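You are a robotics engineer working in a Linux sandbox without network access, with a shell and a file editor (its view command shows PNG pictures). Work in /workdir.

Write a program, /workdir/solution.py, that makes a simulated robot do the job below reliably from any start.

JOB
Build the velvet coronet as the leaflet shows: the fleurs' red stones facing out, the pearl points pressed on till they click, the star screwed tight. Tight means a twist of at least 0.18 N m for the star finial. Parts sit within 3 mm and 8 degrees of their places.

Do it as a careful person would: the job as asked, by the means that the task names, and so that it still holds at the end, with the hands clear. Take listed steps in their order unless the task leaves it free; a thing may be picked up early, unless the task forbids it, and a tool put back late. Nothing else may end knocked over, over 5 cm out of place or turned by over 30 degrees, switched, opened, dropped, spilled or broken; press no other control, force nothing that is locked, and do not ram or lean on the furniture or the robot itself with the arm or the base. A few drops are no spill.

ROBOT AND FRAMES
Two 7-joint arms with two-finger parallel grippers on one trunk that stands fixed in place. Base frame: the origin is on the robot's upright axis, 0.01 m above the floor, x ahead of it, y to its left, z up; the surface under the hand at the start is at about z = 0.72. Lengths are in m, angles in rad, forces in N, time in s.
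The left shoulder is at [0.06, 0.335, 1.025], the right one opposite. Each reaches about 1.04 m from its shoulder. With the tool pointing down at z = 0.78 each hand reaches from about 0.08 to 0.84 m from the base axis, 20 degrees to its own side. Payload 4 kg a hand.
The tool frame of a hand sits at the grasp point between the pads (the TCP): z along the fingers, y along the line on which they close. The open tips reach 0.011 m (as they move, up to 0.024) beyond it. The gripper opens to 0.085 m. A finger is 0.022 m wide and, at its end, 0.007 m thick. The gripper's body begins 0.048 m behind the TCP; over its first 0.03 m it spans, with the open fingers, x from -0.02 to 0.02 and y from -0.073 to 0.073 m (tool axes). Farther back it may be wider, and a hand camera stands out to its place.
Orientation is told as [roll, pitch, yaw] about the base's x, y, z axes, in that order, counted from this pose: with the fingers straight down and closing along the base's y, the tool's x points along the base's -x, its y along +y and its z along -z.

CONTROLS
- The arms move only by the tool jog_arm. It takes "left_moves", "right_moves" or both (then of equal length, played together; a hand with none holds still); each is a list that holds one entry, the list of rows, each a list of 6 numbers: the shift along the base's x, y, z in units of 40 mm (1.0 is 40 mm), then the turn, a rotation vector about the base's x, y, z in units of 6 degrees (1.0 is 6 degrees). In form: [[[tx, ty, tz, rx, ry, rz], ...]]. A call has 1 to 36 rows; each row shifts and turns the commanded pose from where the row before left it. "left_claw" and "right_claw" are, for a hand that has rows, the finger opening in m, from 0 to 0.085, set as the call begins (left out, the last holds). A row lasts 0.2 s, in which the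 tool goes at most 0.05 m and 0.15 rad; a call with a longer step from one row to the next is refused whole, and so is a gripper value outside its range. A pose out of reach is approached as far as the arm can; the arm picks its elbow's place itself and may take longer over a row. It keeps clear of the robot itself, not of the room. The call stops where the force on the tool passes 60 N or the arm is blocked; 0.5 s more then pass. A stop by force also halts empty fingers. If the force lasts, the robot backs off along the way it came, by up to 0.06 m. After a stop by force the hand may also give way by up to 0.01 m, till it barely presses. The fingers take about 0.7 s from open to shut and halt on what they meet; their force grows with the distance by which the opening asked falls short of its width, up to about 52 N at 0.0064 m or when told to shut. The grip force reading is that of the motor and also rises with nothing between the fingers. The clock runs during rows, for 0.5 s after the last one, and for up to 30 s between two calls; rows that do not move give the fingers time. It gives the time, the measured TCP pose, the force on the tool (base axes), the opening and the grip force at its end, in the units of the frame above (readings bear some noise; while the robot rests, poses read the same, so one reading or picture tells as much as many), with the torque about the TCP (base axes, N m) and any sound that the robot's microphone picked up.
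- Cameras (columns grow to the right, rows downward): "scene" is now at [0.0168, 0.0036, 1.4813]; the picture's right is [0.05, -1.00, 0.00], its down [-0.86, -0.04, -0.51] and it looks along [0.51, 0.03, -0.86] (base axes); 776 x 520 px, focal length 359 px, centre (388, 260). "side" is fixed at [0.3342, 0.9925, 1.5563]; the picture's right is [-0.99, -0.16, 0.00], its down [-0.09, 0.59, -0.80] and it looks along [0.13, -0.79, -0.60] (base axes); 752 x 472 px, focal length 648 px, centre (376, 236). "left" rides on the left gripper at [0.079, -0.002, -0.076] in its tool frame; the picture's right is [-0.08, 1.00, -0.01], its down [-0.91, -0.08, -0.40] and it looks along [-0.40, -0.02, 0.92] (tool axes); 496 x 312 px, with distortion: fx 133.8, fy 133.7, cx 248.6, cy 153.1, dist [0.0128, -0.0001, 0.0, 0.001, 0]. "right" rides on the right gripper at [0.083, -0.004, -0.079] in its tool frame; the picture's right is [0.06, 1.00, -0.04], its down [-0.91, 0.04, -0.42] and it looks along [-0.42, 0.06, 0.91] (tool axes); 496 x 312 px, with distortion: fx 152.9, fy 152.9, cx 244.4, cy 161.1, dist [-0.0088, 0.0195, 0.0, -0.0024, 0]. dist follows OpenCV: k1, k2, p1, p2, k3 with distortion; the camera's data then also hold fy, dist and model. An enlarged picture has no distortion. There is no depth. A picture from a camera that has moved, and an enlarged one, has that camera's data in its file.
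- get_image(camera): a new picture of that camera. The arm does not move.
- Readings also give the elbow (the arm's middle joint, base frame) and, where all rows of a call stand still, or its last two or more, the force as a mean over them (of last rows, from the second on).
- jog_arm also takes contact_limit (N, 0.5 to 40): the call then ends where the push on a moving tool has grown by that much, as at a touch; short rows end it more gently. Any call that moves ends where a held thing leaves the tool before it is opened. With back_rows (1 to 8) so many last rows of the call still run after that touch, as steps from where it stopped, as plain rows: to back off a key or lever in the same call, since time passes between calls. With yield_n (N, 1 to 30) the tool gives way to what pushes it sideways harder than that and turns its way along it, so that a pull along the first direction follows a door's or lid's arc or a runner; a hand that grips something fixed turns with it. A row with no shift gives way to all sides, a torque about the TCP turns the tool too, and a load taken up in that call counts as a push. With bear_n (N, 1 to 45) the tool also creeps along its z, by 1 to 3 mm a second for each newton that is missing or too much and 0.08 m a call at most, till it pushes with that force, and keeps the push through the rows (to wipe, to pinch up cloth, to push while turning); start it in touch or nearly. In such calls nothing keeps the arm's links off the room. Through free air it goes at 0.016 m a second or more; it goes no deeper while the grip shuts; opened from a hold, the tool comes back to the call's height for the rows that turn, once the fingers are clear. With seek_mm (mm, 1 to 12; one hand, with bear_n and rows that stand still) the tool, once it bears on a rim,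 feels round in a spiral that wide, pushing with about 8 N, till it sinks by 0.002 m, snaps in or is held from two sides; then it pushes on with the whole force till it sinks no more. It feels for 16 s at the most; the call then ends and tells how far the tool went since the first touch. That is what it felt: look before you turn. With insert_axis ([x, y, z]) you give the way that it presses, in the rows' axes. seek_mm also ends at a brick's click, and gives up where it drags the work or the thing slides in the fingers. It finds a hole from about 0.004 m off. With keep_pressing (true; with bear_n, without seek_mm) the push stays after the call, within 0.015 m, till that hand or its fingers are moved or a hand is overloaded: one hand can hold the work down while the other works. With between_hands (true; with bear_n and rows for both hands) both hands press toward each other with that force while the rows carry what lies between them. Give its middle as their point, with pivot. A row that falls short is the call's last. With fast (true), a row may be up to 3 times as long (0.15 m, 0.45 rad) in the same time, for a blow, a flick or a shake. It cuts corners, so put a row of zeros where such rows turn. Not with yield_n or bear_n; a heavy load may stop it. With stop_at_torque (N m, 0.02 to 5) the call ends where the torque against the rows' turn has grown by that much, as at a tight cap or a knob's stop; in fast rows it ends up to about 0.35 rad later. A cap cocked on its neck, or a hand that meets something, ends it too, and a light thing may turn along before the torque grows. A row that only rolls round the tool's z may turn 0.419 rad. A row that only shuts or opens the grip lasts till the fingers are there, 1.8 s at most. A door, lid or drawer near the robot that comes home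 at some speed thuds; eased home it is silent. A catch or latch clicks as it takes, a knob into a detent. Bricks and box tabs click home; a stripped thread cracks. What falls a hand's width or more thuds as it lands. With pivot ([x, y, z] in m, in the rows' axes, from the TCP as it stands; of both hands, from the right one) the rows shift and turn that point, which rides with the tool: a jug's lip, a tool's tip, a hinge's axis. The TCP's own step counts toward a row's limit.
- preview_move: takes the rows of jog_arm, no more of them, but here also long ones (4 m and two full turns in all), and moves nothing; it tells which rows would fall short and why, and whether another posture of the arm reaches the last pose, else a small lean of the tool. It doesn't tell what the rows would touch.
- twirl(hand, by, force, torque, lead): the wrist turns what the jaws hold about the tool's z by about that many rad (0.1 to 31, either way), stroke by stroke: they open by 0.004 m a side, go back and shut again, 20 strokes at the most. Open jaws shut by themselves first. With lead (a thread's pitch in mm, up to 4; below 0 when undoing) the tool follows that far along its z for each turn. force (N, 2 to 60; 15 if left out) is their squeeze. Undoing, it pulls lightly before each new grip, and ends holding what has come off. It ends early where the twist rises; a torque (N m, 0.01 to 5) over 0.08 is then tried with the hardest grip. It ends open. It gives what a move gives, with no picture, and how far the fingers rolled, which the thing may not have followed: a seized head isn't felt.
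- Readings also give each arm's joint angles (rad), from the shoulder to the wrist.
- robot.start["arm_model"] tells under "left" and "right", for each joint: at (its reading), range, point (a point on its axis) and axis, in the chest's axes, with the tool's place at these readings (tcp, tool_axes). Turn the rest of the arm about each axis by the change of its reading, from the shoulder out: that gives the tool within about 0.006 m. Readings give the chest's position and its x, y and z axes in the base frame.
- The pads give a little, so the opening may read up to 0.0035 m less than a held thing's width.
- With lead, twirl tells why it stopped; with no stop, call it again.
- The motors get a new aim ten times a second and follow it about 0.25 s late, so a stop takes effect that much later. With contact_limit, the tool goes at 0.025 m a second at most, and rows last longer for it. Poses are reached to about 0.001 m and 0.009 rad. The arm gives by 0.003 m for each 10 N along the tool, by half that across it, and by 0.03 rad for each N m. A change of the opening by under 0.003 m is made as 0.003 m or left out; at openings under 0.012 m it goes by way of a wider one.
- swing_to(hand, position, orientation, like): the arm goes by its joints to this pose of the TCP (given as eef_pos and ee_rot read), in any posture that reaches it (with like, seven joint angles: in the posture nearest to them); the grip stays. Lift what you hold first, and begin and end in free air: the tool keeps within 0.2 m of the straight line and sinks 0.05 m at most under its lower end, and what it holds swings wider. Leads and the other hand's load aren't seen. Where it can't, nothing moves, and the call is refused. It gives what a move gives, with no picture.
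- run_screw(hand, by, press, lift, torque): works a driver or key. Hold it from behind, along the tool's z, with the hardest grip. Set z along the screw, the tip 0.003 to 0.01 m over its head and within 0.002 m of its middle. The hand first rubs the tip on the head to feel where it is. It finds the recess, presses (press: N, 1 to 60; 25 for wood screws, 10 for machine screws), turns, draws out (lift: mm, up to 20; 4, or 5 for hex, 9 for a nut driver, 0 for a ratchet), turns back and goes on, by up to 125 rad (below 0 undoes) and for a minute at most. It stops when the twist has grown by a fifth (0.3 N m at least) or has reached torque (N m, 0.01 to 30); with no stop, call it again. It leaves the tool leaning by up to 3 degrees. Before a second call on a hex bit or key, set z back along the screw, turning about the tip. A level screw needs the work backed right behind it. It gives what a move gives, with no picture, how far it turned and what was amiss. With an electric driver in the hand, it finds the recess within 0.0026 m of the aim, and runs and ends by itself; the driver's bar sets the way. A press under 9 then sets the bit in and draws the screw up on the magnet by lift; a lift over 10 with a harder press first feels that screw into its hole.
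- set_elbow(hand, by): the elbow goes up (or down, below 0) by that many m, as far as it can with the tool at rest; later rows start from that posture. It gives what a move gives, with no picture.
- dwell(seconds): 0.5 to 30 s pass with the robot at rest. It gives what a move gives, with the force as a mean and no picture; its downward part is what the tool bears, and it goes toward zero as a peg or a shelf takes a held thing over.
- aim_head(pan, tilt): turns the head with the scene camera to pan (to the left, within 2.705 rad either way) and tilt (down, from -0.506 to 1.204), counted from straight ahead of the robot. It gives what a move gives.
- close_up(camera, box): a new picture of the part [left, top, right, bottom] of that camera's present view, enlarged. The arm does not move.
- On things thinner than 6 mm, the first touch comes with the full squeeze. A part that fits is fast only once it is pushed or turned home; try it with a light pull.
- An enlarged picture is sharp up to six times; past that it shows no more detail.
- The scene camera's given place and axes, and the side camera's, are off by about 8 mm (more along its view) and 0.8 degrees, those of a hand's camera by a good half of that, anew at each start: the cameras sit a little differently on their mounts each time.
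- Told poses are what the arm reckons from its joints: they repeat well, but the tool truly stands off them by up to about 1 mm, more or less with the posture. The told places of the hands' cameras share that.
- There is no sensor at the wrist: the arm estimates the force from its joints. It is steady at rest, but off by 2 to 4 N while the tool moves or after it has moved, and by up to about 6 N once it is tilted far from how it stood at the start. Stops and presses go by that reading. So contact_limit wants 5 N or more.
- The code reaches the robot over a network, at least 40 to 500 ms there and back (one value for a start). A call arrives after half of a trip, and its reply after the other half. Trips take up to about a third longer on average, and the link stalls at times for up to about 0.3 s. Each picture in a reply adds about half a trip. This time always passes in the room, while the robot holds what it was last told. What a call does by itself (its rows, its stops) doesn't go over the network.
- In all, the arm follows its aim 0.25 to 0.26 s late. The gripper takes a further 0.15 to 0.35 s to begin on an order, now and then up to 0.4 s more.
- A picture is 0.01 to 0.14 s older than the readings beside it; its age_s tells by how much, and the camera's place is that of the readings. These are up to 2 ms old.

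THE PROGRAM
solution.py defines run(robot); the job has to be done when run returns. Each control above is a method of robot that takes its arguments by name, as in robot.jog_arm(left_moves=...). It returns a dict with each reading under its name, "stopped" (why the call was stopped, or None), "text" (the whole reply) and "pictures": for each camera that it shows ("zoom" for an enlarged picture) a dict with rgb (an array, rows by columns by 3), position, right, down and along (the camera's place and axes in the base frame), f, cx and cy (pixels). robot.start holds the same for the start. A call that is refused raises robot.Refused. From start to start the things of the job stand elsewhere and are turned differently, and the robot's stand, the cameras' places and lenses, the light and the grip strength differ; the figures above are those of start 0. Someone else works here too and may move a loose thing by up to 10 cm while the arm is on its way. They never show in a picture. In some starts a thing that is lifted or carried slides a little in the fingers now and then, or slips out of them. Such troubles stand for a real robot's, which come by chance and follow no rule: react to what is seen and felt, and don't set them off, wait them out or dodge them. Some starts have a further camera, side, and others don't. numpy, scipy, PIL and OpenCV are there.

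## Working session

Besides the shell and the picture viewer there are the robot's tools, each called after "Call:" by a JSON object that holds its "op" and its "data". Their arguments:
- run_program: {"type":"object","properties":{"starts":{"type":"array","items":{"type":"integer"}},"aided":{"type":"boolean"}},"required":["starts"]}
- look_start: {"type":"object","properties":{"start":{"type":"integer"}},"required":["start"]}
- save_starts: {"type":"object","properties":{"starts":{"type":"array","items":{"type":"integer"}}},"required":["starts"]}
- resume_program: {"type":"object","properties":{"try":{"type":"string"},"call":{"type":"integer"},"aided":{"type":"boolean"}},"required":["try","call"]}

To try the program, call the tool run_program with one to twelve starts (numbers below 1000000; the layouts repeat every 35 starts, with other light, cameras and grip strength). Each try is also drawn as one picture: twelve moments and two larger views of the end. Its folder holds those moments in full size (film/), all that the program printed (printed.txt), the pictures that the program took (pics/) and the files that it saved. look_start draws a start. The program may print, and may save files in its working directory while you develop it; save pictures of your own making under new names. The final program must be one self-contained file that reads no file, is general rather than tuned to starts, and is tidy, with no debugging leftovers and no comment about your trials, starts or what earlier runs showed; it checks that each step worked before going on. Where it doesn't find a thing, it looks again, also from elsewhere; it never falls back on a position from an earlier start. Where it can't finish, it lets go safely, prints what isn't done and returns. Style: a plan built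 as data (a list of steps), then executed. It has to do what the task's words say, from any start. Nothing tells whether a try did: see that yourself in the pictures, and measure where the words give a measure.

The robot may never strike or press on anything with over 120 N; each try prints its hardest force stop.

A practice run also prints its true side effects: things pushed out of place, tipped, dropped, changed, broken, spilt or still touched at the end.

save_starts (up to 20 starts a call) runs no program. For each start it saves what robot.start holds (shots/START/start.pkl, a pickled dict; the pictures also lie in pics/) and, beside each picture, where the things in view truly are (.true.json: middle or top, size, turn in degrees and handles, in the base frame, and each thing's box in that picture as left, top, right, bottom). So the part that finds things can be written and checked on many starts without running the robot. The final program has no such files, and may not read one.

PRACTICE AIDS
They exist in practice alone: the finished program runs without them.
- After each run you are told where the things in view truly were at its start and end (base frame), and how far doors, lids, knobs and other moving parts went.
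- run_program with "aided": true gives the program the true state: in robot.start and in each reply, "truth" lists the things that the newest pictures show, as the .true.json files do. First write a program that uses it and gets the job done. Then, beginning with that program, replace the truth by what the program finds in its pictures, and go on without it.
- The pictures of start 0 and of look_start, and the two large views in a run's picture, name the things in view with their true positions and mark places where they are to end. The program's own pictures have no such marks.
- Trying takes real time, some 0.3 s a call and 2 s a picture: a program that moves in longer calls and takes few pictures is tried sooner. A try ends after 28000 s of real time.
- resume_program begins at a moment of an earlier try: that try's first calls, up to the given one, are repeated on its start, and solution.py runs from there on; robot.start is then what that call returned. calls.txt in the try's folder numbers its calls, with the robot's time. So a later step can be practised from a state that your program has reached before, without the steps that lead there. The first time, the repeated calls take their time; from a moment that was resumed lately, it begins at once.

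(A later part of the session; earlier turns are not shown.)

```bash
cd /workdir && cat src/d_rig.py
```

```text
# ---------------------------------------------------------------- the robot

ROW = np.array([0.04] * 3 + [6 * DEG] * 3)
UPPER_ARM, FOREARM, WRIST = 0.4208, 0.3143, 0.3095
MOST_ROLL = 2.85
GIVE, MOST_GIVE = 0.7 * MM, 0.034
WIDE_OPEN = 0.085
BACK_OFF = 0.04


def shoulder(hand):
    return np.array([0.06, 0.33 * SIDE[hand], 1.025])


def tip(opening):
    """How far the fingertips reach beyond the tool's centre point."""
    return np.sqrt((57.15 * MM) ** 2 - (opening / 2 - 5.5 * MM) ** 2) - 33 * MM


@lru_cache(maxsize=256)
def hand_boxes(wide, narrow):
    """Boxes in the tool's frame that hold the hand at any opening between these two."""
    inner, outer, end = narrow / 2 / MM, wide / 2 / MM, tip(narrow) / MM
    finger = [(11, inner, outer + 7.5, end - 37.5, end), (7.5, inner, outer + 16, end - 12, end - 4),
              (7.5, inner, outer + 20, end - 24, end - 12), (12, inner, outer + 25, end - 38, end - 24)]
    finger += [(20, inner + 5 - 0.4 * inner * i, min(outer + 33 + 10 * i, 74), end - 50 - 12 * i, end - 38 - 12 * i)
               for i in range(3)]
    body = [(-20, 20, min(outer + 64, 74), -80, -48), (-39, 39, 39, -125, -78), (-47, 47, 47, -350, -125),
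            (-65, -37, 20, -125, -85), (60, 104, 24, -125, -72), (35, 78, 48, -170, -125)]
    boxes = [((-x, side * near, back), (x, side * far, front)) for x, near, far, back, front in finger for side in (-1, 1)]
    boxes += [((low, -y, back), (high, y, front)) for low, high, y, back, front in body]
    return np.sort(boxes, axis=1) * MM


class Posture:
    """About how an arm stands, with its elbow up, at some tool poses.

    stretch is the distance from the shoulder to the wrist. swing, bend and roll
    are the wrist's three joints; twist is swing and roll together. Where the
    wrist is nearly straight or bent upward, only the twist is sure.
    """

    def __init__(self, hand, tools):
        side, way = SIDE[hand], tools[..., :3, 3] - WRIST * tools[..., :3, 2] - shoulder(hand)
        self.stretch, ahead = length(way), unit(way)
        hinge = unit(np.cross(ahead, (0, 0, 1)))
        cosine = np.clip((self.stretch ** 2 + FOREARM ** 2 - UPPER_ARM ** 2) / (2 * self.stretch * FOREARM), -1, 1)
        forearm = cosine[..., None] * ahead + np.sqrt(1 - cosine ** 2)[..., None] * np.cross(ahead, hinge)
        wrist = np.stack([np.cross(hinge, forearm), hinge, forearm], -2) @ tools[..., :3, :3]
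        self.bend = np.arccos(np.clip(wrist[..., 2, 2], -1, 1))
        self.swing = side * np.arctan2(-wrist[..., 1, 2], -wrist[..., 0, 2])
        self.sure = (self.bend > 0.3) & (abs(self.swing) < 1.9)
        twist = side * np.arctan2(wrist[..., 1, 0] - wrist[..., 0, 1], wrist[..., 0, 0] + wrist[..., 1, 1])
        self.roll = np.where(self.sure, -side * np.arctan2(wrist[..., 2, 1], wrist[..., 2, 0]), twist)
        self.twist = self.roll + self.swing * self.sure


def rows_of(poses):
    return np.array([difference(start, goal) for start, goal in zip(poses, poses[1:])]) / ROW


class Arm:
    def __init__(self, rig, hand):
        self.rig, self.hand = rig, hand
        self.offset = np.zeros(3)
        self.aim = self.pose
        self.load, self.grip = None, None
        self.setbacks = []

    def reading(self, name):
        return np.array(self.rig.readings[f"{self.hand}_{name}"], float)

    @property
    def pose(self):
        rotation = Rotation.from_euler("xyz", self.reading("ee_rot")).as_matrix()
        return pose(self.reading("eef_pos") + self.offset, rotation) @ DOWN

    @property
    def opening(self):
        return float(self.reading("opening"))

    @property
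    def roll(self):
        return self.reading("joint angles")[6]

    @property
    def other(self):
        return self.rig.arms[OTHER[self.hand]]

    @property
    def camera(self):
        return self.rig.cameras[self.hand]

    @property
    def hold(self):
        """The grip as the load now sits in the fingers."""
        return replace(self.grip, frame=inverse(self.load.local))

    @property
    def has_lost_load(self):
        return bool(self.load) and self.opening < 0.6 * self.grip.width

    def wariness(self, tool):
        """A cost for tool poses like those at which something has gone wrong in this step."""
        return 3 * sum(close(shift(z=(tool - bad)[2, 3]) @ bad, tool, 0.045, 10 * DEG) for bad in self.setbacks)

    def room(self, roll):
        """How far the wrist can turn clockwise from this roll."""
        return MOST_ROLL - SIDE[self.hand] * roll

    def correct(self, offset):
        """Takes note of how far the tool truly stands off its readings."""
        self.aim, self.offset = pose(offset - self.offset) @ self.aim, offset

    def links(self):
        """Points on the forearm and on the upper arm."""
        joints = [apply(self.pose, (0, 0, -WRIST)), self.reading("elbow"), shoulder(self.hand)]
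        return [np.concatenate(np.linspace(a, b, 8)[:, None] + ball(0.05, 0, "robot", 8).points)
                for a, b in zip(joints, joints[1:])]

    def solids(self):
        opening = self.grip.width + 2.5 * MM if self.load else self.opening
        boxes = hand_boxes(opening, opening) + [[-0.5 * MM], [0.5 * MM]]
        return (placed(self.pose, [block(*box.T, "robot") for box in boxes])
                + [Solid(link, "robot") for link in self.links()])

    def can_follow(self, path):
        rows = rows_of([self.aim, *path[::-(len(path) // 36 + 1)][::-1]])
        return "fall short" not in self.rig.call("preview_move", **{f"{self.hand}_moves": [rows.tolist()]})["text"]

    def follow(self, path, opening=None, pressing=False, **options):
        """Takes the tool through these poses, one a row, and tells whether something stopped it."""
        if opening is not None:
            options[f"{self.hand}_claw"] = float(min(opening, WIDE_OPEN))
        for done in range(0, len(path), 36):
            poses = [self.aim, *path[done:done + 36]]
            rows = rows_of(poses)
            reply = self.rig.call("jog_arm", **{f"{self.hand}_moves": [rows.tolist()]}, **options)
            reached = self.pose
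            astray = not pressing and not close(poses[-1], reached, 4 * MM, 3 * DEG)
            if reply["stopped"]:
                line = [moved(start, row * ROW * i / 10) for start, row in zip(poses, rows) for i in range(11)]
                nearest = min(line, key=lambda tool: length(difference(tool, reached) / ROW))
                self.aim = nearest if "row's line" in reply["stopped"] else reached
            elif "out of reach" in reply["text"] or astray and length(self.reading("force")) < 7:
                self.aim = reached
            else:
                self.aim = moved(poses[-1], (0 if pressing else 0.3) * difference(poses[-1], reached))
            if self.has_lost_load or self.other.has_lost_load:
                raise Trouble("the part has slipped out of the fingers")
            if reply["stopped"]:
                return True
            if astray:
                raise Trouble(f"the {self.hand} hand has not reached its goal")
        return False

    def slide(self, goal, step=0.012, **options):
        """Takes the tool straight to a pose near by, and tells whether something stopped it."""
        way = difference(self.aim, goal)
        count = int(max(length(way[:3]) / step, length(way[3:]) / 0.1)) + 1
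        return self.follow([moved(self.aim, way * (i + 1) / count) for i in range(count)], **options)

    def feel(self, goal, force=10.0, step=3 * MM):
        """Takes the tool slowly toward a pose, and tells whether it has touched something on the way."""
        return self.slide(goal, step, pressing=True, contact_limit=force)

    def bear(self, force, done=lambda: False):
        """Presses straight down, harder and harder. The arm gives outward too, so its aim leans against that.

        An arm that has given very far counts as blocked, so that last part of the way is gone at once.
        """
        spot, idle = self.pose, self.reading("force")
        lean = np.r_[0.3 * unit((shoulder(self.hand) - spot[:3, 3])[:2]), -1, 0, 0, 0]
        depth, push = 0, np.zeros(3)
        while push[2] < force - 2 and depth < MOST_GIVE and (spot - self.pose)[2, 3] < 4 * MM and not done():
            deeper = depth + min(force - push[2], 7) * GIVE
            depth = deeper if deeper < MOST_GIVE else max(deeper, depth * force / max(push[2], 0.6 * force))
            if self.slide(moved(shift(z=(self.pose - spot)[2, 3]) @ spot, lean * depth), 3 * MM, pressing=True):
                break
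            push, lean = self.reading("force") - idle, difference(self.pose, self.aim)
            lean[:2] += 0.5 * GIVE * push[:2]
            lean /= max(-lean[2], 0.7 * depth)

    def ease(self):
        """Stops pressing."""
        self.slide(self.pose, 6 * MM, pressing=True)

    def set_fingers(self, opening):
        self.follow([self.aim] * 3, opening, pressing=True)

    def take(self, part, grip):
        """Takes note of a part that the fingers have shut on, and so brought to the middle."""
        aside = (inverse(self.pose) @ part.pose @ grip.frame)[1, 3]
        part.put(pose(-aside * self.pose[:3, 1]) @ part.pose, self)
        self.load, self.grip = part, grip

    def release(self, opening, frame, carrier=None):
        """Lets go of the load, which then has this pose."""
        self.load.put(frame, carrier)
        self.load = None
        self.ease()
        self.set_fingers(opening)

    def withdraw(self):
        self.slide(self.aim @ shift(z=-BACK_OFF))


class Camera:
    def __init__(self, rig, name, picture):
        self.rig, self.name = rig, name
        self.arm = rig.arms.get(name)
        self.whole = View(picture)
        self.mount = inverse(self.arm.pose) @ self.whole.told if self.arm else self.whole.told
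        self.correction = np.eye(4)

    @property
    def pose(self):
        return (self.arm.pose if self.arm else np.eye(4)) @ self.mount @ self.correction

    def look(self, points, tiles=(1, 1)):
        """An enlarged view of these points, pieced together from so many pictures across and down."""
        size, tiles = self.whole.size, np.array(tiles)
        pixels = np.clip(self.whole.pixels(apply(inverse(self.pose), points)), 0, size)
        low, high = pixels.min(0), pixels.max(0)
        box = np.minimum(np.ceil(size * max(*((high - low) / tiles + 2) / size, 1 / 6)), size)
        tiles = np.clip(np.ceil((high - low - 2) / (box - 2)), 1, tiles).astype(int)
        first = np.rint((low + high - (box - 2) * tiles) / 2 - 1)
        corners = [np.clip(first + (box - 2) * index, 0, size - box) for index in np.ndindex(*tiles)]
        replies = [self.rig.call("close_up", camera=self.name, box=[int(edge) for edge in (*corner, *corner + box)])
                   for corner in corners]
        view = View(pieced([reply["pictures"]["zoom"] for reply in replies]),
                    [solid for arm in self.rig.arms.values() for solid in arm.solids()])
        return self.corrected(view)

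    def corrected(self, view):
        view.pose = pose(self.arm.offset if self.arm else 0) @ view.told @ self.correction
        return view


class Rig:
    """The robot with its latest readings and the sounds that it has heard."""

    def __init__(self, robot):
        self.robot = robot
        self.readings = dict(robot.start)
        self.sounds = []
        self.arms = {hand: Arm(self, hand) for hand in HANDS}
        self.cameras = {name: Camera(self, name, robot.start["pictures"][name]) for name in ("scene", *HANDS)}

    def call(self, control, **arguments):
        try:
            reply = getattr(self.robot, control)(**arguments)
        except self.robot.Refused as refusal:
            raise Trouble(f"{control} was refused: {refusal}") from refusal
        self.readings.update(reply)
        if reply.get("heard"):
            self.sounds.append(str(reply["heard"]))
        return reply

    def start_afresh(self):
        self.sounds.clear()
        for arm in self.arms.values():
            arm.setbacks.clear()

    def has_heard(self, sound):
        return any(sound in heard for heard in self.sounds)
```

```bash
cd /workdir && cat src/i_sight.py
```

```text
# ---------------------------------------------------------------- finding the parts

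CONVINCING = 0.17
FROM_AFAR = (3 * MM, 3 * MM, MM, 0.03, 0.03, 0.25)
FROM_NEAR = (3 * MM, 3 * MM, 3 * MM, 0.15, 0.15, 0.25)
IN_FINGERS = (3 * MM, 0.5 * MM, 3 * MM, 0.02, 0.2, 0.02)
IN_PLACE = (0.5 * MM, 0.5 * MM, 0.5 * MM, 0.015, 0.015, 0.015)


class Sight:
    """Keeps the bench's knowledge in step with what the cameras show."""

    def __init__(self, rig, bench):
        self.rig, self.bench = rig, bench
        self.mirages = []

    def screened(self, view, thing=None):
        """The view with all other known things as blinds."""
        view = copy.copy(view)
        view.blinds = view.blinds + placed(self.bench.board.pose, self.bench.stands.model)
        view.blinds += [solid for other in self.bench.known(thing) for solid in other.solids()]
        return view

    def learn_grounds(self, view):
        bench = self.bench
        pixels = np.array(list(itertools.product(*(np.linspace(4, side - 5, 40) for side in view.size))))
        spots = view.on_level(pixels, bench.board.position[2])
        spots = spots[bench.on_table(spots) & self.screened(view).shows(spots)]
        view.learn_grounds(spots[~bench.on_felt(spots, 6 * MM)], spots[bench.on_felt(spots)],
                           apply(bench.board.pose, bench.board_cloud))
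        return view

    def chart(self, view, frame, low, high, cell, sought=None):
        """A chart with the known things left out, all but the band's base, on which a part may have fallen."""
        chart = Chart(view, frame, low, high, cell)
        for thing in self.bench.known(sought):
            chart.cover([solid for solid in thing.kind.model if solid.paint != "fur"], thing.pose)
        return chart

    def settled(self, kind, frame, view):
        """The pose moved along the line of sight till the part rests on what is under it."""
        ray = frame[:3, 3] - view.pose[:3, 3]
        for _ in range(2):
            corners = apply(frame, kind.corners)
            frame = pose(ray / ray[2] * (self.bench.level(corners) - corners[:, 2]).max()) @ frame
        return frame

    @staticmethod
    def judged(kind, views, guess, doubt, axes=np.eye(4)):
        """How convincingly the views show a part near a guessed pose, and its pose."""
        frame, result = fit_pose(kind.model, views, guess, doubt, doubt[0], 4, axes)
        matches = [match for view in views for match in paintwork(kind.model, view, frame)]
        return result.score * np.mean(matches or 0) * ramp(max(result.shares), 0, 0.4), frame

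    def judged_both_ways(self, kind, views, guess, doubt, axes=np.eye(4)):
        """The same, but a part with a front and a back may turn out to face the other way."""
        usual = self.judged(kind, views, guess, doubt, axes)
        turned = self.judged(kind, views, guess @ turn(z=np.pi), doubt, axes) if kind.folds == 1 else usual
        return turned if turned[0] > 1.3 * usual[0] else usual

    def ranked(self, kind, views, guesses, doubt, count=2, axes=np.eye(4)):
        """The merits and poses that fits from these guesses lead to; the best few are jolted and fitted again."""
        found = sorted((self.judged(kind, views, guess, doubt, axes) for guess in guesses), key=first, reverse=True)
        jolts = [along(axes, side * six) for six in np.diag(doubt) for side in (-1, 1)
                 if six[:3].sum() > 2 * MM or six[3:].sum() > 0.1]
        for index in range(min(count, len(found))):
            merit = 0
            while found[index][0] > merit + 0.02:
                merit, frame = found[index]
                found[index] = max([found[index], *(self.judged(kind, views, moved(frame, jolt), doubt, axes)
                                                    for jolt in jolts)], key=first)
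        return sorted(found, key=first, reverse=True)

    def guesses(self, kind, chart, spots, reach, rests, count):
        """The likeliest poses round these spots of a chart, only a few in any one place."""
        starts = [shift(*spot) @ rest for spot in spots for rest in rests]
        found = [entry for start in starts
                 for entry in chart.slide(kind.outline(apply(inverse(start), chart.eye)), start, reach, 2)]
        chosen = []
        for _, frame in sorted(found, key=first, reverse=True):
            rivals = [other for other in chosen if length((other - frame)[:2, 3]) < 0.8 * kind.radius]
            new = len(rivals) < 3 and all(kind.error(other, frame)[1] > 25 * DEG for other in rivals)
            if new and self.bench.on_table(frame[:3, 3]):
                chosen.append(frame)
            if len(chosen) == count:
                break
        return [self.settled(kind, frame, chart.view) for frame in chosen]

    def claim(self, kind, chart, guesses):
        """Gives the best of these poses to the parts of that kind that are still missing."""
        view, missing = self.screened(chart.view), self.bench.missing(kind)
        for merit, frame in self.ranked(kind, [view], guesses, FROM_AFAR, len(missing) + 2):
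            doubts = sum(other is kind and length(spot - frame[:3, 3]) < 0.02 for other, spot in self.mirages)
            plausible = doubts < 2 and self.bench.on_table(frame[:3, 3]) and chart.openness(apply(frame, kind.cloud)) > 0.55
            if missing and merit > CONVINCING and plausible:
                missing.pop().put(self.settled(kind, frame, view))
                chart.cover(kind.model, frame)

    def is_gone(self, part, view):
        """Whether a part's place is in plain view, and the part is not there."""
        view = self.screened(view, part)
        return (view.shows(apply(part.pose, part.kind.cloud)).mean() > 0.6
                and self.judged(part.kind, [view], part.pose, FROM_AFAR)[0] < CONVINCING)

    def survey(self, view):
        """Finds the loose parts that a view of the bench shows, the large kinds first."""
        bench = self.bench
        for part in bench.loose():
            if part.known and self.is_gone(part, view):
                part.put(None)
        chart = self.chart(view, bench.board.pose, (-0.56, -0.3), (0.56, 0.38), 0.9 * MM)
        spots = np.array(list(itertools.product(np.linspace(-0.36, 0.36, 7), np.linspace(-0.165, 0.195, 4), (0,))))
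        spots = spots[view.shows(apply(bench.board.pose, spots))]
        for kind in bench.kinds.values():
            for rests in (kind.rests, kind.rests + kind.falls):
                if bench.missing(kind):
                    count = 3 * len(bench.missing(kind)) + 9
                    self.claim(kind, chart, self.guesses(kind, chart, spots, 0.062, rests, count) + bench.homes(kind))
            if bench.homes(kind):
                chart.cover(bench.stands.model, bench.board.pose)

    def inspect(self, part, views, least=CONVINCING):
        """Finds a loose part in close views, or forgets its place if it is not there."""
        kind, span = part.kind, 1.8 * part.kind.radius + 0.03
        ground = shift(*part.position[:2], self.bench.level(part.position))
        charts = [self.chart(view, ground, [-span] * 2, [span] * 2, kind.radius / 35, part) for view in views]
        guesses = [part.pose, part.pose @ turn(z=np.pi)]
        guesses += [guess for chart in charts for guess in self.guesses(kind, chart, [(0, 0)], 0.025,
                                                                        kind.rests + kind.falls, 5)]
        found = [(merit - 3 * length(frame[:3, 3] - part.position), frame)
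                 for merit, frame in self.ranked(kind, [self.screened(view, part) for view in views], guesses, FROM_NEAR)
                 if all(length(frame[:3, 3] - other.position) > 9 * MM for other in self.bench.known(part))]
        merit, frame = max(found, key=first, default=(0, None))
        if merit < least:
            self.mirages.append((kind, part.position))
        part.put(frame if merit >= least else None)

    def confirm(self, part, views):
        """Refines a part's pose with one more view, the last, which must still show it there."""
        views = [self.screened(view, part) for view in views]
        frame = self.judged(part.kind, views, part.pose, FROM_NEAR)[1]
        if self.judged(part.kind, views[-1:], frame, IN_PLACE)[0] < 0.7 * CONVINCING:
            raise Trouble(f"the {part.kind.name} is no longer where it was")
        part.put(part.kind.nearest(frame, part.pose), part.carrier)

    def measure(self, arm, views):
        """Finds how the load sits in the fingers; a view from the side comes last."""
        part, kind = arm.load, arm.load.kind
        views = [self.screened(view, part) for view in views]
        plane = pose(part.position, views[-1].pose[:3, :3]) @ DOWN
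        chart = Chart(views[-1], plane, [-2 * kind.radius - 0.02] * 2, [2 * kind.radius + 0.02] * 2, kind.radius / 45)
        starts = [inverse(plane) @ moved(part.pose, along(arm.pose, (0, 0, 0, 0, pitch * DEG, 0)))
                  for pitch in range(-40, 41, 8)]
        found = sorted((chart.slide(kind.outline(apply(inverse(start), chart.eye)), start, 0.015)[0]
                        for start in starts), key=first, reverse=True)
        eye = views[-1].pose[:3, 3]
        guesses = [pose((frame[:3, 3] - eye) * ((part.position - frame[:3, 3]) @ arm.pose[:3, 1])
                        / ((frame[:3, 3] - eye) @ arm.pose[:3, 1])) @ frame for _, frame in found[:3]]
        usual = self.judged_both_ways(kind, views, part.pose, np.multiply(IN_FINGERS, 0.6), arm.pose)
        slid = self.ranked(kind, views, guesses, IN_FINGERS, 1, arm.pose)[0]
        merit, frame = slid if slid[0] > 1.25 * usual[0] else usual
        if merit > 0.7 * CONVINCING:
            part.put(frame, arm)

    def follow_band(self, view):
        """Finds the band again, further afield if it is not where it was."""
        band, view = self.bench.band, self.screened(view, self.bench.band)
        frame, result = fit_pose(band.kind.model, [view], band.pose, upright(4 * MM, 1e-5, 0.05), 4 * MM)
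        far, score = find_band(band.kind, view, band.pose, 0.11, yaws=np.arange(-15, 16, 5) * DEG)
        if max(score, result.score) < 0.2:
            raise Trouble("the band cannot be made out")
        band.put(far if score > result.score else frame)

    def take_aim(self, arm):
        """Measures the load and the band against each other, with the cameras of both hands."""
        part, band = arm.load, self.bench.band
        cameras = arm.camera, arm.other.camera
        close = [camera.look(part.surroundings(8 * MM)) for camera in cameras]
        wide = [camera.look(apply(band.pose, band.kind.cloud * 1.1)) for camera in cameras]
        self.follow_band(wide[0])
        seen = fit_pose(band.kind.model, [self.screened(wide[1], band)], band.pose, upright(2 * MM, MM, 0.01), 3 * MM)[0]
        close[1].pose = band.pose @ inverse(seen) @ close[1].pose
        self.measure(arm, close)

    def sees_in_place(self, part, views):
        views = [self.screened(view, part) for view in views]
        merit, frame = self.judged_both_ways(part.kind, views, part.pose, FROM_NEAR)
        distance, angle = part.kind.error(frame, part.pose)
        return merit > 1.2 * CONVINCING and distance < 5 * MM and angle < 10 * DEG
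```

```bash
cd /workdir && cat src/j_plan.py src/g_motion.py
```

```text
# ---------------------------------------------------------------- choosing hands and grips

DETOUR = {"fit": 0, "pass": 3, "shift": 10}


@dataclass
class Reach:
    """A way for an arm to hold a part that is at the pose frame, and how wide the fingers open there."""
    arm: Arm = None
    grip: Grip = None
    frame: np.ndarray = None
    opening: float = 0
    cost: float = np.inf

    def __bool__(self):
        return bool(self.cost < np.inf)

    @property
    def tool(self):
        return self.frame @ self.grip.frame

    def plus(self, cost):
        return replace(self, cost=self.cost + cost)


def swept_boxes(width, margin):
    """The room that a hand needs to come at something so wide and shut on it."""
    return hand_boxes(width + 2 * margin, width) - [(0, 0, BACK_OFF), (0, 0, 0)]


def crowding(room):
    return np.interp(room / MM, (-1.5, 0, 1, 3, 7), (14, 5, 2, 0.6, 0), left=np.inf)


def cheapest(bounds, offer, best=Reach()):
    """The cheapest of the reaches that offer gives for the indices of an array of lower bounds on their costs."""
    for index in np.argsort(bounds, axis=None):
        if bounds.flat[index] >= best.cost - 0.3:
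            break
        best = min(best, offer(*np.unravel_index(index, bounds.shape)), key=lambda reach: reach.cost)
    return best


def strains(arm, frames, grips):
    """The arm's strain for each of a part's poses and each grip."""
    return strain(arm.hand, np.array(frames)[:, None] @ np.array([grip.frame for grip in grips]))


class Planner:
    """Weighs the ways of getting one part to a seat, which it enters from a height above."""

    def __init__(self, rig, bench, part, seat, height):
        self.arms, self.bench, self.kind = list(rig.arms.values()), bench, part.kind
        self.seats = np.array([seat @ twin for twin in part.kind.twins])
        self.hovers = shift(z=height) @ self.seats
        self.obstacles = bench.obstacles(part)
        self.fitting = [grip for grip in part.kind.grips if grip.use == "fit"]
        self.costs = {}

    def reach(self, arm, grip, frame, obstacles=None):
        """The reach with the opening that leaves most room; its cost is that of the crowding."""
        tool = frame @ grip.frame
        if (self.bench.headroom(hand_boxes(grip.width, grip.width), tool) < 0.2 * MM
                or strain(arm.hand, tool @ shift(z=-BACK_OFF)) == np.inf):
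            return Reach()
        points = near(swept_boxes(grip.width, 7 * MM), tool, self.obstacles if obstacles is None else obstacles, 7 * MM)
        offers = []
        for margin in (7 * MM, 4 * MM, 2 * MM):
            boxes = swept_boxes(grip.width, margin)
            room = min(gap(boxes, points, 7 * MM), self.bench.headroom(boxes, tool) + 2 * MM, margin)
            offers.append(Reach(arm, grip, frame, grip.width + 2 * margin, crowding(room) + arm.wariness(tool)))
            if room > 0.6 * margin:
                break
        return min(offers, key=lambda reach: reach.cost)

    def seat_strains(self, arm, grips):
        return np.maximum(strains(arm, self.seats, grips), strains(arm, self.hovers, grips))

    def seating(self, arm, grip):
        """The best way to seat the part with this grip."""
        bounds = self.seat_strains(arm, [grip])[:, 0] + (0 if grip.use == "fit" else np.inf)
        return cheapest(bounds, lambda twin: self.reach(arm, grip, self.seats[twin]).plus(bounds[twin]))

    def handing(self, arm, grip):
        """The best way for the other hand to take the part, in the air, from this grip."""
        if grip.use != "pass":
            return Reach()
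        spots = apply(self.bench.board.pose, list(itertools.product((-0.2, 0.15, 0.22), (-0.07, 0), (0.09, 0.14))))
        facing = turn(z=-np.arctan2(grip.frame[1, 2], grip.frame[0, 2]))
        frames = np.array([pose(spot) @ turn(z=(yaw - 90 * SIDE[arm.hand]) * DEG) @ turn(y=lean * DEG) @ facing
                           for spot in spots for yaw in range(-45, 46, 15) for lean in (25, 35, 45, 55)])
        boxes, hand = hand_boxes(grip.width + 0.016, grip.width), hand_cloud(int(grip.width / MM))
        own = strains(arm, frames, [grip])[:, 0] + 10 * (frames[:, 2, 3] - spots[0, 2])
        for index in np.flatnonzero(own < np.inf):
            own[index] += crowding(self.bench.clearance(boxes, frames[index] @ grip.frame, self.obstacles) - 0.015)
        later = self.seat_strains(arm.other, self.fitting).min(0)
        meeting = 0.5 * (own[:, None] + strains(arm.other, frames, self.fitting)) - 1
        meeting += [taking.cost for taking in self.fitting]

        def offer(frame, taking):
            obstacles = np.c_[self.obstacles, cloud_of(apply(frames[frame] @ grip.frame, hand))]
            reach = self.reach(arm.other, self.fitting[taking], frames[frame], obstacles)
            return reach and reach.plus(meeting[frame, taking] + self.onward(arm.other, reach.grip))

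        few = meeting <= np.sort(meeting, axis=0)[5]
        return cheapest(np.where(few, meeting + later, np.inf), offer)

    def onward(self, arm, grip):
        """About what it costs to get the part from this grip into its seat."""
        held = inverse(grip.frame)[:3]
        axes = held[:, 2 if self.kind.folds > 1 else slice(1, 3)]
        key = (arm, grip.use, *np.rint(5 * axes).flat, *np.rint(held[:, 3] / (4 * MM)) * (grip.use == "fit"))
        if key not in self.costs:
            self.costs[key] = min(self.seating(arm, grip).cost, DETOUR["pass"] + self.handing(arm, grip).cost)
        return min(self.costs[key], DETOUR["shift"])

    def picking_bounds(self, frames):
        """The cost of picking before crowding, and the least that can follow: by arm, pose and grip."""
        grips = self.kind.grips
        own = np.array([strains(arm, frames, grips) for arm in self.arms]) + [grip.cost for grip in grips]
        seating = np.array([self.seat_strains(arm, grips).min(0, keepdims=True) for arm in self.arms])
        detours = np.array([DETOUR[grip.use] for grip in grips])
        return own, np.where(detours, detours, np.minimum(seating, DETOUR["shift"]))

    def picking(self, frame):
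        """The best way to pick the part up from this pose by one of its holds, counting all that must follow."""
        own, later = self.picking_bounds([frame])

        def offer(*index):
            arm, grip = self.arms[index[0]], self.kind.grips[index[2]]
            reach = self.reach(arm, grip, frame)
            return reach and reach.plus(own[index] + self.onward(arm, grip))

        return cheapest(own + later, offer)

    def fetching(self, frame):
        """The best way to pick the part up, if need be with a grip that only gets it out of a tight spot."""
        best = self.picking(frame)
        if best.cost < DETOUR["shift"] + 1 or self.kind.radius > 0.04:
            return best
        foot = shift(*frame[:2, 3], apply(frame, self.kind.corners)[:, 2].min())
        leans = [shift(aside * MM, 0, height * MM) @ DOWN @ turn(x=roll * DEG) @ turn(y=pitch * DEG)
                 @ shift(x=11 * MM * np.sign(pitch))
                 for aside, height, roll, pitch in itertools.product(
                     range(-15, 16, 3), (1, 3, 7), (0, -12, 12), range(-50, 51, 10))]
        tips = np.concatenate([foot @ turn(z=yaw * DEG) @ leans for yaw in range(0, 360, 10)])
        bounds = DETOUR["shift"] + np.array([strain(arm.hand, tips @ shift(z=-tip(0.02))) for arm in self.arms])

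        def offer(arm, index):
            grip = self.kind.grip("shift", inverse(frame) @ tips[index], 0)
            return self.reach(self.arms[arm], grip, frame).plus(bounds[arm, index] + grip.cost) if grip else Reach()

        return cheapest(bounds + 1, offer, best)

    def free_spots(self):
        """Places on the felt with room round them, the roomiest first."""
        grid = itertools.product(np.arange(-0.27, 0.271, 0.01), np.arange(-0.1, 0.101, 0.01), (0,))
        spots = apply(self.bench.board.pose, list(grid))
        room = cKDTree(self.obstacles[:2].T).query(spots[:, :2])[0]
        chosen = []
        while not chosen or room.max() > self.kind.radius + 6 * MM:
            chosen.append(spots[room.argmax()])
            room[length(spots - chosen[-1]) < 0.05] = 0
        return chosen

    def laying(self, arm, grip, rests):
        """The best way to set the part down from this grip in one of these rests, so that it is easy to take afresh."""
        fingers = hand_boxes(grip.width, grip.width)[:, BOX_CORNERS, range(3)]
        rests = [shift(z=MM - min(apply(rest @ grip.frame, fingers)[..., 2].min(), 0)) @ rest for rest in rests]
        frames = [pose(spot) @ turn(z=yaw * DEG) @ rest for spot in self.free_spots() for yaw in range(0, 360, 45)
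                  for rest in rests]
        drops = np.array([apply(frame, self.kind.corners)[:, 2].min() for frame in frames]) - self.bench.board.position[2]
        own = strains(arm, frames, [grip])[:, 0] + drops / MM
        bounds = own + np.add(*self.picking_bounds(frames)).min((0, 2))

        def offer(index):
            reach = self.reach(arm, grip, frames[index])
            return reach and reach.plus(own[index] + min(self.picking(frames[index]).cost, 30))

        return cheapest(np.minimum(bounds + 2, own + 30), offer)


# ---------------------------------------------------------------- getting about

PARKING_JOINTS = [-0.8, 0.3, -0.8, 1.6, 0.2, 1.5, 1.2]


def parking(hand, yaw, middle=0):
    """A pose for a hand out of the way of the work, whose middle is at this y."""
    return shift(0.38, SIDE[hand] * max(0.42, 0.4 + SIDE[hand] * middle), 1.08) @ turn(z=yaw) @ DOWN


def swing_aside(arm):
    """Lifts a hand and takes it aside by the joints, into a good posture."""
    yaw = SIDE[arm.hand] * np.pi / 2
    spot = parking(arm.hand, yaw)[:3, 3]
    if arm.feel(shift(z=max(spot[2] - arm.pose[2, 3], 0)) @ arm.pose, 15, 0.03):
        raise Trouble(f"the {arm.hand} hand has no free way")
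    arm.rig.call("swing_to", hand=arm.hand, position=spot.tolist(), orientation=[0, 0, yaw], like=PARKING_JOINTS)
    arm.aim = arm.pose


def state_of(tool):
    """A tool's position, its tilt about x and y, and its yaw."""
    tilt = unit(np.cross((0, 0, -1), tool[:3, 2])) * np.arccos(np.clip(-tool[2, 2], -1, 1))
    level = turn(*-tilt) @ tool @ DOWN
    return np.r_[tool[:3, 3], tilt[:2], np.arctan2(level[1, 0], level[0, 0])]


def tool_at(state):
    return pose(state[:3]) @ turn(state[3], state[4]) @ turn(z=state[5]) @ DOWN


def sweep(way):
    """How far any point of the hand goes, at most, in this change of state."""
    return length(way[:3]) + 0.2 * length(way[3:5]) + 0.11 * abs(way[5])


def path_along(route):
    """Tool poses a row apart along a list of states, with a pause at each."""
    path = []
    for start, end in zip(route, route[1:]):
        way = end - start
        count = np.ceil(max(length(way[:3]) / 0.035, (length(way[3:5]) + abs(way[5])) / 0.145))
        if count:
            path += [tool_at(start + way * min(row / count, 1)) for row in np.arange(1, count + 2)]
    return path or [tool_at(route[-1])]


def strain(hand, tools):
    """How awkward these tool poses are for an arm; infinite out of its reach."""
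    arm = Posture(hand, tools)
    tilt = np.arccos(np.clip(-tools[..., 2, 2], -1, 1))
    cost = (tilt / 0.5 + 2 * ramp(arm.stretch, 0.68, 0.72) + ramp(arm.stretch, 0.38, 0.28)
            + 2 * np.maximum(ramp(arm.bend, 0.5, 0.2), ramp(abs(arm.swing), 1.3, 2.1))
            + 1.5 * ramp(abs(arm.roll), 2.2, MOST_ROLL))
    possible = ((arm.stretch < 0.72) & (arm.stretch > 0.28) & (arm.bend < 1.85) & (tilt < 56 * DEG)
                & (abs(arm.roll) < np.where(arm.sure, MOST_ROLL, 1.6)))
    return np.where(possible, cost, np.inf)


class Mover:
    """Takes the hands from place to place, clear of all that is known."""

    def __init__(self, rig, bench):
        self.rig, self.bench = rig, bench

    @staticmethod
    def boxes(arm, opening):
        boxes = hand_boxes(max(opening, arm.opening), min(opening, arm.opening))
        load = placed(arm.load.local, arm.load.kind.model) if arm.load else []
        return np.array([*boxes, *((solid.points.min(0), solid.points.max(0)) for solid in load)])

    def obstacles(self, arm):
        other = apply(arm.other.pose, hand_cloud(5 * int(arm.other.opening / (5 * MM) + 1)))
        return np.c_[self.bench.obstacles(arm.load), cloud_of(other, *arm.other.links())]

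    def routes(self, arm, goal):
        """Ways to the goal as lists of states, the short and low ones first. They turn the way that the wrist can."""
        start, end = state_of(arm.aim), state_of(goal)
        twists = Posture(arm.hand, np.array([tool_at(state) for state in np.linspace(start, end, 30)])).twist
        excess = np.unwrap(np.r_[arm.reading("joint angles")[[4, 6]].sum(), twists])[-1] - twists[-1]
        end[5] += SIDE[arm.hand] * excess
        hubs = apply(self.bench.board.pose, [(x, y, 0) for x in (-0.21, 0, 0.21) for y in (-0.12, 0)])
        lowest = min(start[2], end[2])
        routes = [[start, end]]
        for height in np.arange(lowest, max(lowest, self.bench.board.position[2] + 0.32) + 0.015, 0.015):
            up, over = (np.r_[state[:2], max(state[2], height), state[3:]] for state in (start, end))
            routes.append([start, up, over, end])
            routes += [[start, up, np.r_[x, y, height, 0, 0, start[5]], np.r_[x, y, height, 0, 0, end[5]], over, end]
                       for x, y, _ in hubs]
        return sorted(routes, key=lambda route: length(np.diff(route, axis=0)[:, :3]).sum() + 0.01 * len(route))

    @staticmethod
    def within_reach(arm, route):
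        states = np.concatenate([np.linspace(a, b, 8) for a, b in zip(route, route[1:])])
        stretch = Posture(arm.hand, np.array([tool_at(state) for state in states])).stretch
        return 0.25 < stretch.min() and stretch.max() < max(0.726, *stretch[[0, -1]] + 2 * MM)

    def free_routes(self, arm, goal, opening):
        """The ways that keep a margin, which is smaller only over a tight spot at either end. Roomy ones come first."""
        boxes, obstacles, routes = self.boxes(arm, opening), self.obstacles(arm), self.routes(arm, goal)
        ends = [(state, self.bench.clearance(boxes, tool_at(state), obstacles) - 3 * MM)
                for state in (routes[0][0], routes[0][-1])]

        @lru_cache(maxsize=None)
        def is_free(start, end, margin, slope):
            way, done = np.subtract(end, start), 0
            while done < sweep(way):
                state = start + way * done / sweep(way)
                least = min(margin, *(room + slope * sweep((state - spot) * (1, 1, 0, 1, 1, 1)) for spot, room in ends))
                spare = self.bench.clearance(boxes, tool_at(state), obstacles) - least
                if spare < 0:
                    return False
                done += spare + max(0.7 * least, 3 * MM)
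            return True

        for terms, route in itertools.product(((12 * MM, 1), (5 * MM, 0.1)), routes):
            if all(is_free(tuple(a), tuple(b), *terms) for a, b in zip(route, route[1:])) and self.within_reach(arm, route):
                yield route

    def gets_to(self, arm, goals, opening):
        for goal in goals:
            routes = self.free_routes(arm, goal, arm.opening if opening is None else opening)
            samples = (route for index, route in enumerate(routes) if np.sqrt(index).is_integer())
            path = next(filter(arm.can_follow, map(path_along, samples)), None)
            if path and not arm.follow(path, opening):
                return True
            arm.setbacks.append(goal)
        return False

    def can_rise(self, arm):
        boxes, obstacles = self.boxes(arm, arm.opening), self.obstacles(arm)
        return all(self.bench.clearance(boxes, shift(z=z) @ arm.pose, obstacles) > 0 for z in np.arange(0.01, 0.35, 0.01))

    def travel(self, arm, *goals, opening=None):
        """Takes the tool to the first of these poses to which there is a free way, if need be from a fresh posture."""
        if self.gets_to(arm, goals, opening):
            return
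        if self.can_rise(arm):
            swing_aside(arm)
            if self.gets_to(arm, goals, opening):
                return
        raise Trouble(f"the {arm.hand} hand has no free way")

    def park(self, arm):
        spots = np.array([parking(arm.hand, yaw * DEG, self.bench.board.position[1]) for yaw in range(0, 360, 30)])
        if length(arm.pose[:3, 3] - spots[0, :3, 3]) > 0.01:
            costs = 3 * strain(arm.hand, spots) + abs(Posture(arm.hand, spots).roll - arm.roll)
            self.travel(arm, *spots[np.argsort(costs)[::3]])

    def lookouts(self, arm, point, distance, aside=0.45):
        """Tool poses in free air from which the hand's camera sees a point past the fingers, easy ones first."""
        tilts = [(0, 0)] + [(0.4 * np.cos(a), 0.4 * np.sin(a)) for a in np.arange(8) * np.pi / 4]
        backs = [pose(-arm.camera.mount[:3, 3] - distance * unit(np.array([-0.1, side, 1]))) for side in (-aside, aside)]
        tools = np.array([tool_at(np.r_[point, tilt, yaw * DEG]) @ back
                          for tilt in tilts for yaw in range(0, 360, 45) for back in backs])
        costs = strain(arm.hand, tools)
        boxes, obstacles = self.boxes(arm, WIDE_OPEN), self.obstacles(arm)
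        return [tools[index] for index in np.argsort(costs)
                if costs[index] < 2.2 and self.bench.clearance(boxes, tools[index], obstacles) > 0.03]

    def watch(self, holder):
        """Takes the other hand to where its camera sees this one's load from the side."""
        arm, part = holder.other, holder.load
        marks = apply(part.pose, part.kind.cloud[::len(part.kind.cloud) // 40])
        blinds = holder.solids() + [solid for thing in self.bench.known(part, self.bench.band) for solid in thing.solids()]

        def cost(tool):
            eye = apply(tool, arm.camera.mount[:3, 3])
            hidden = np.min([solid.entry(eye, unit(marks - eye)) for solid in blinds], 0) < length(marks - eye)
            wrists = apply(tool, (0, 0, -WRIST)) - apply(holder.pose, (0, 0, -WRIST))
            return (strain(arm.hand, tool) + arm.wariness(tool) + 8 * hidden.mean() + 6 * length(eye - part.position)
                    + 5 * ramp(abs(unit(eye - part.position) @ holder.pose[:3, 1]), 0.75, 0)
                    + 6 * ramp(SIDE[arm.hand] * wrists[1], 0.2, 0))

        spots = [spot for distance in (0.22, 0.3, 0.4) for spot in self.lookouts(arm, part.position, distance, 0.95)]
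        self.travel(arm, *sorted(spots, key=cost)[:6], arm.aim)
```

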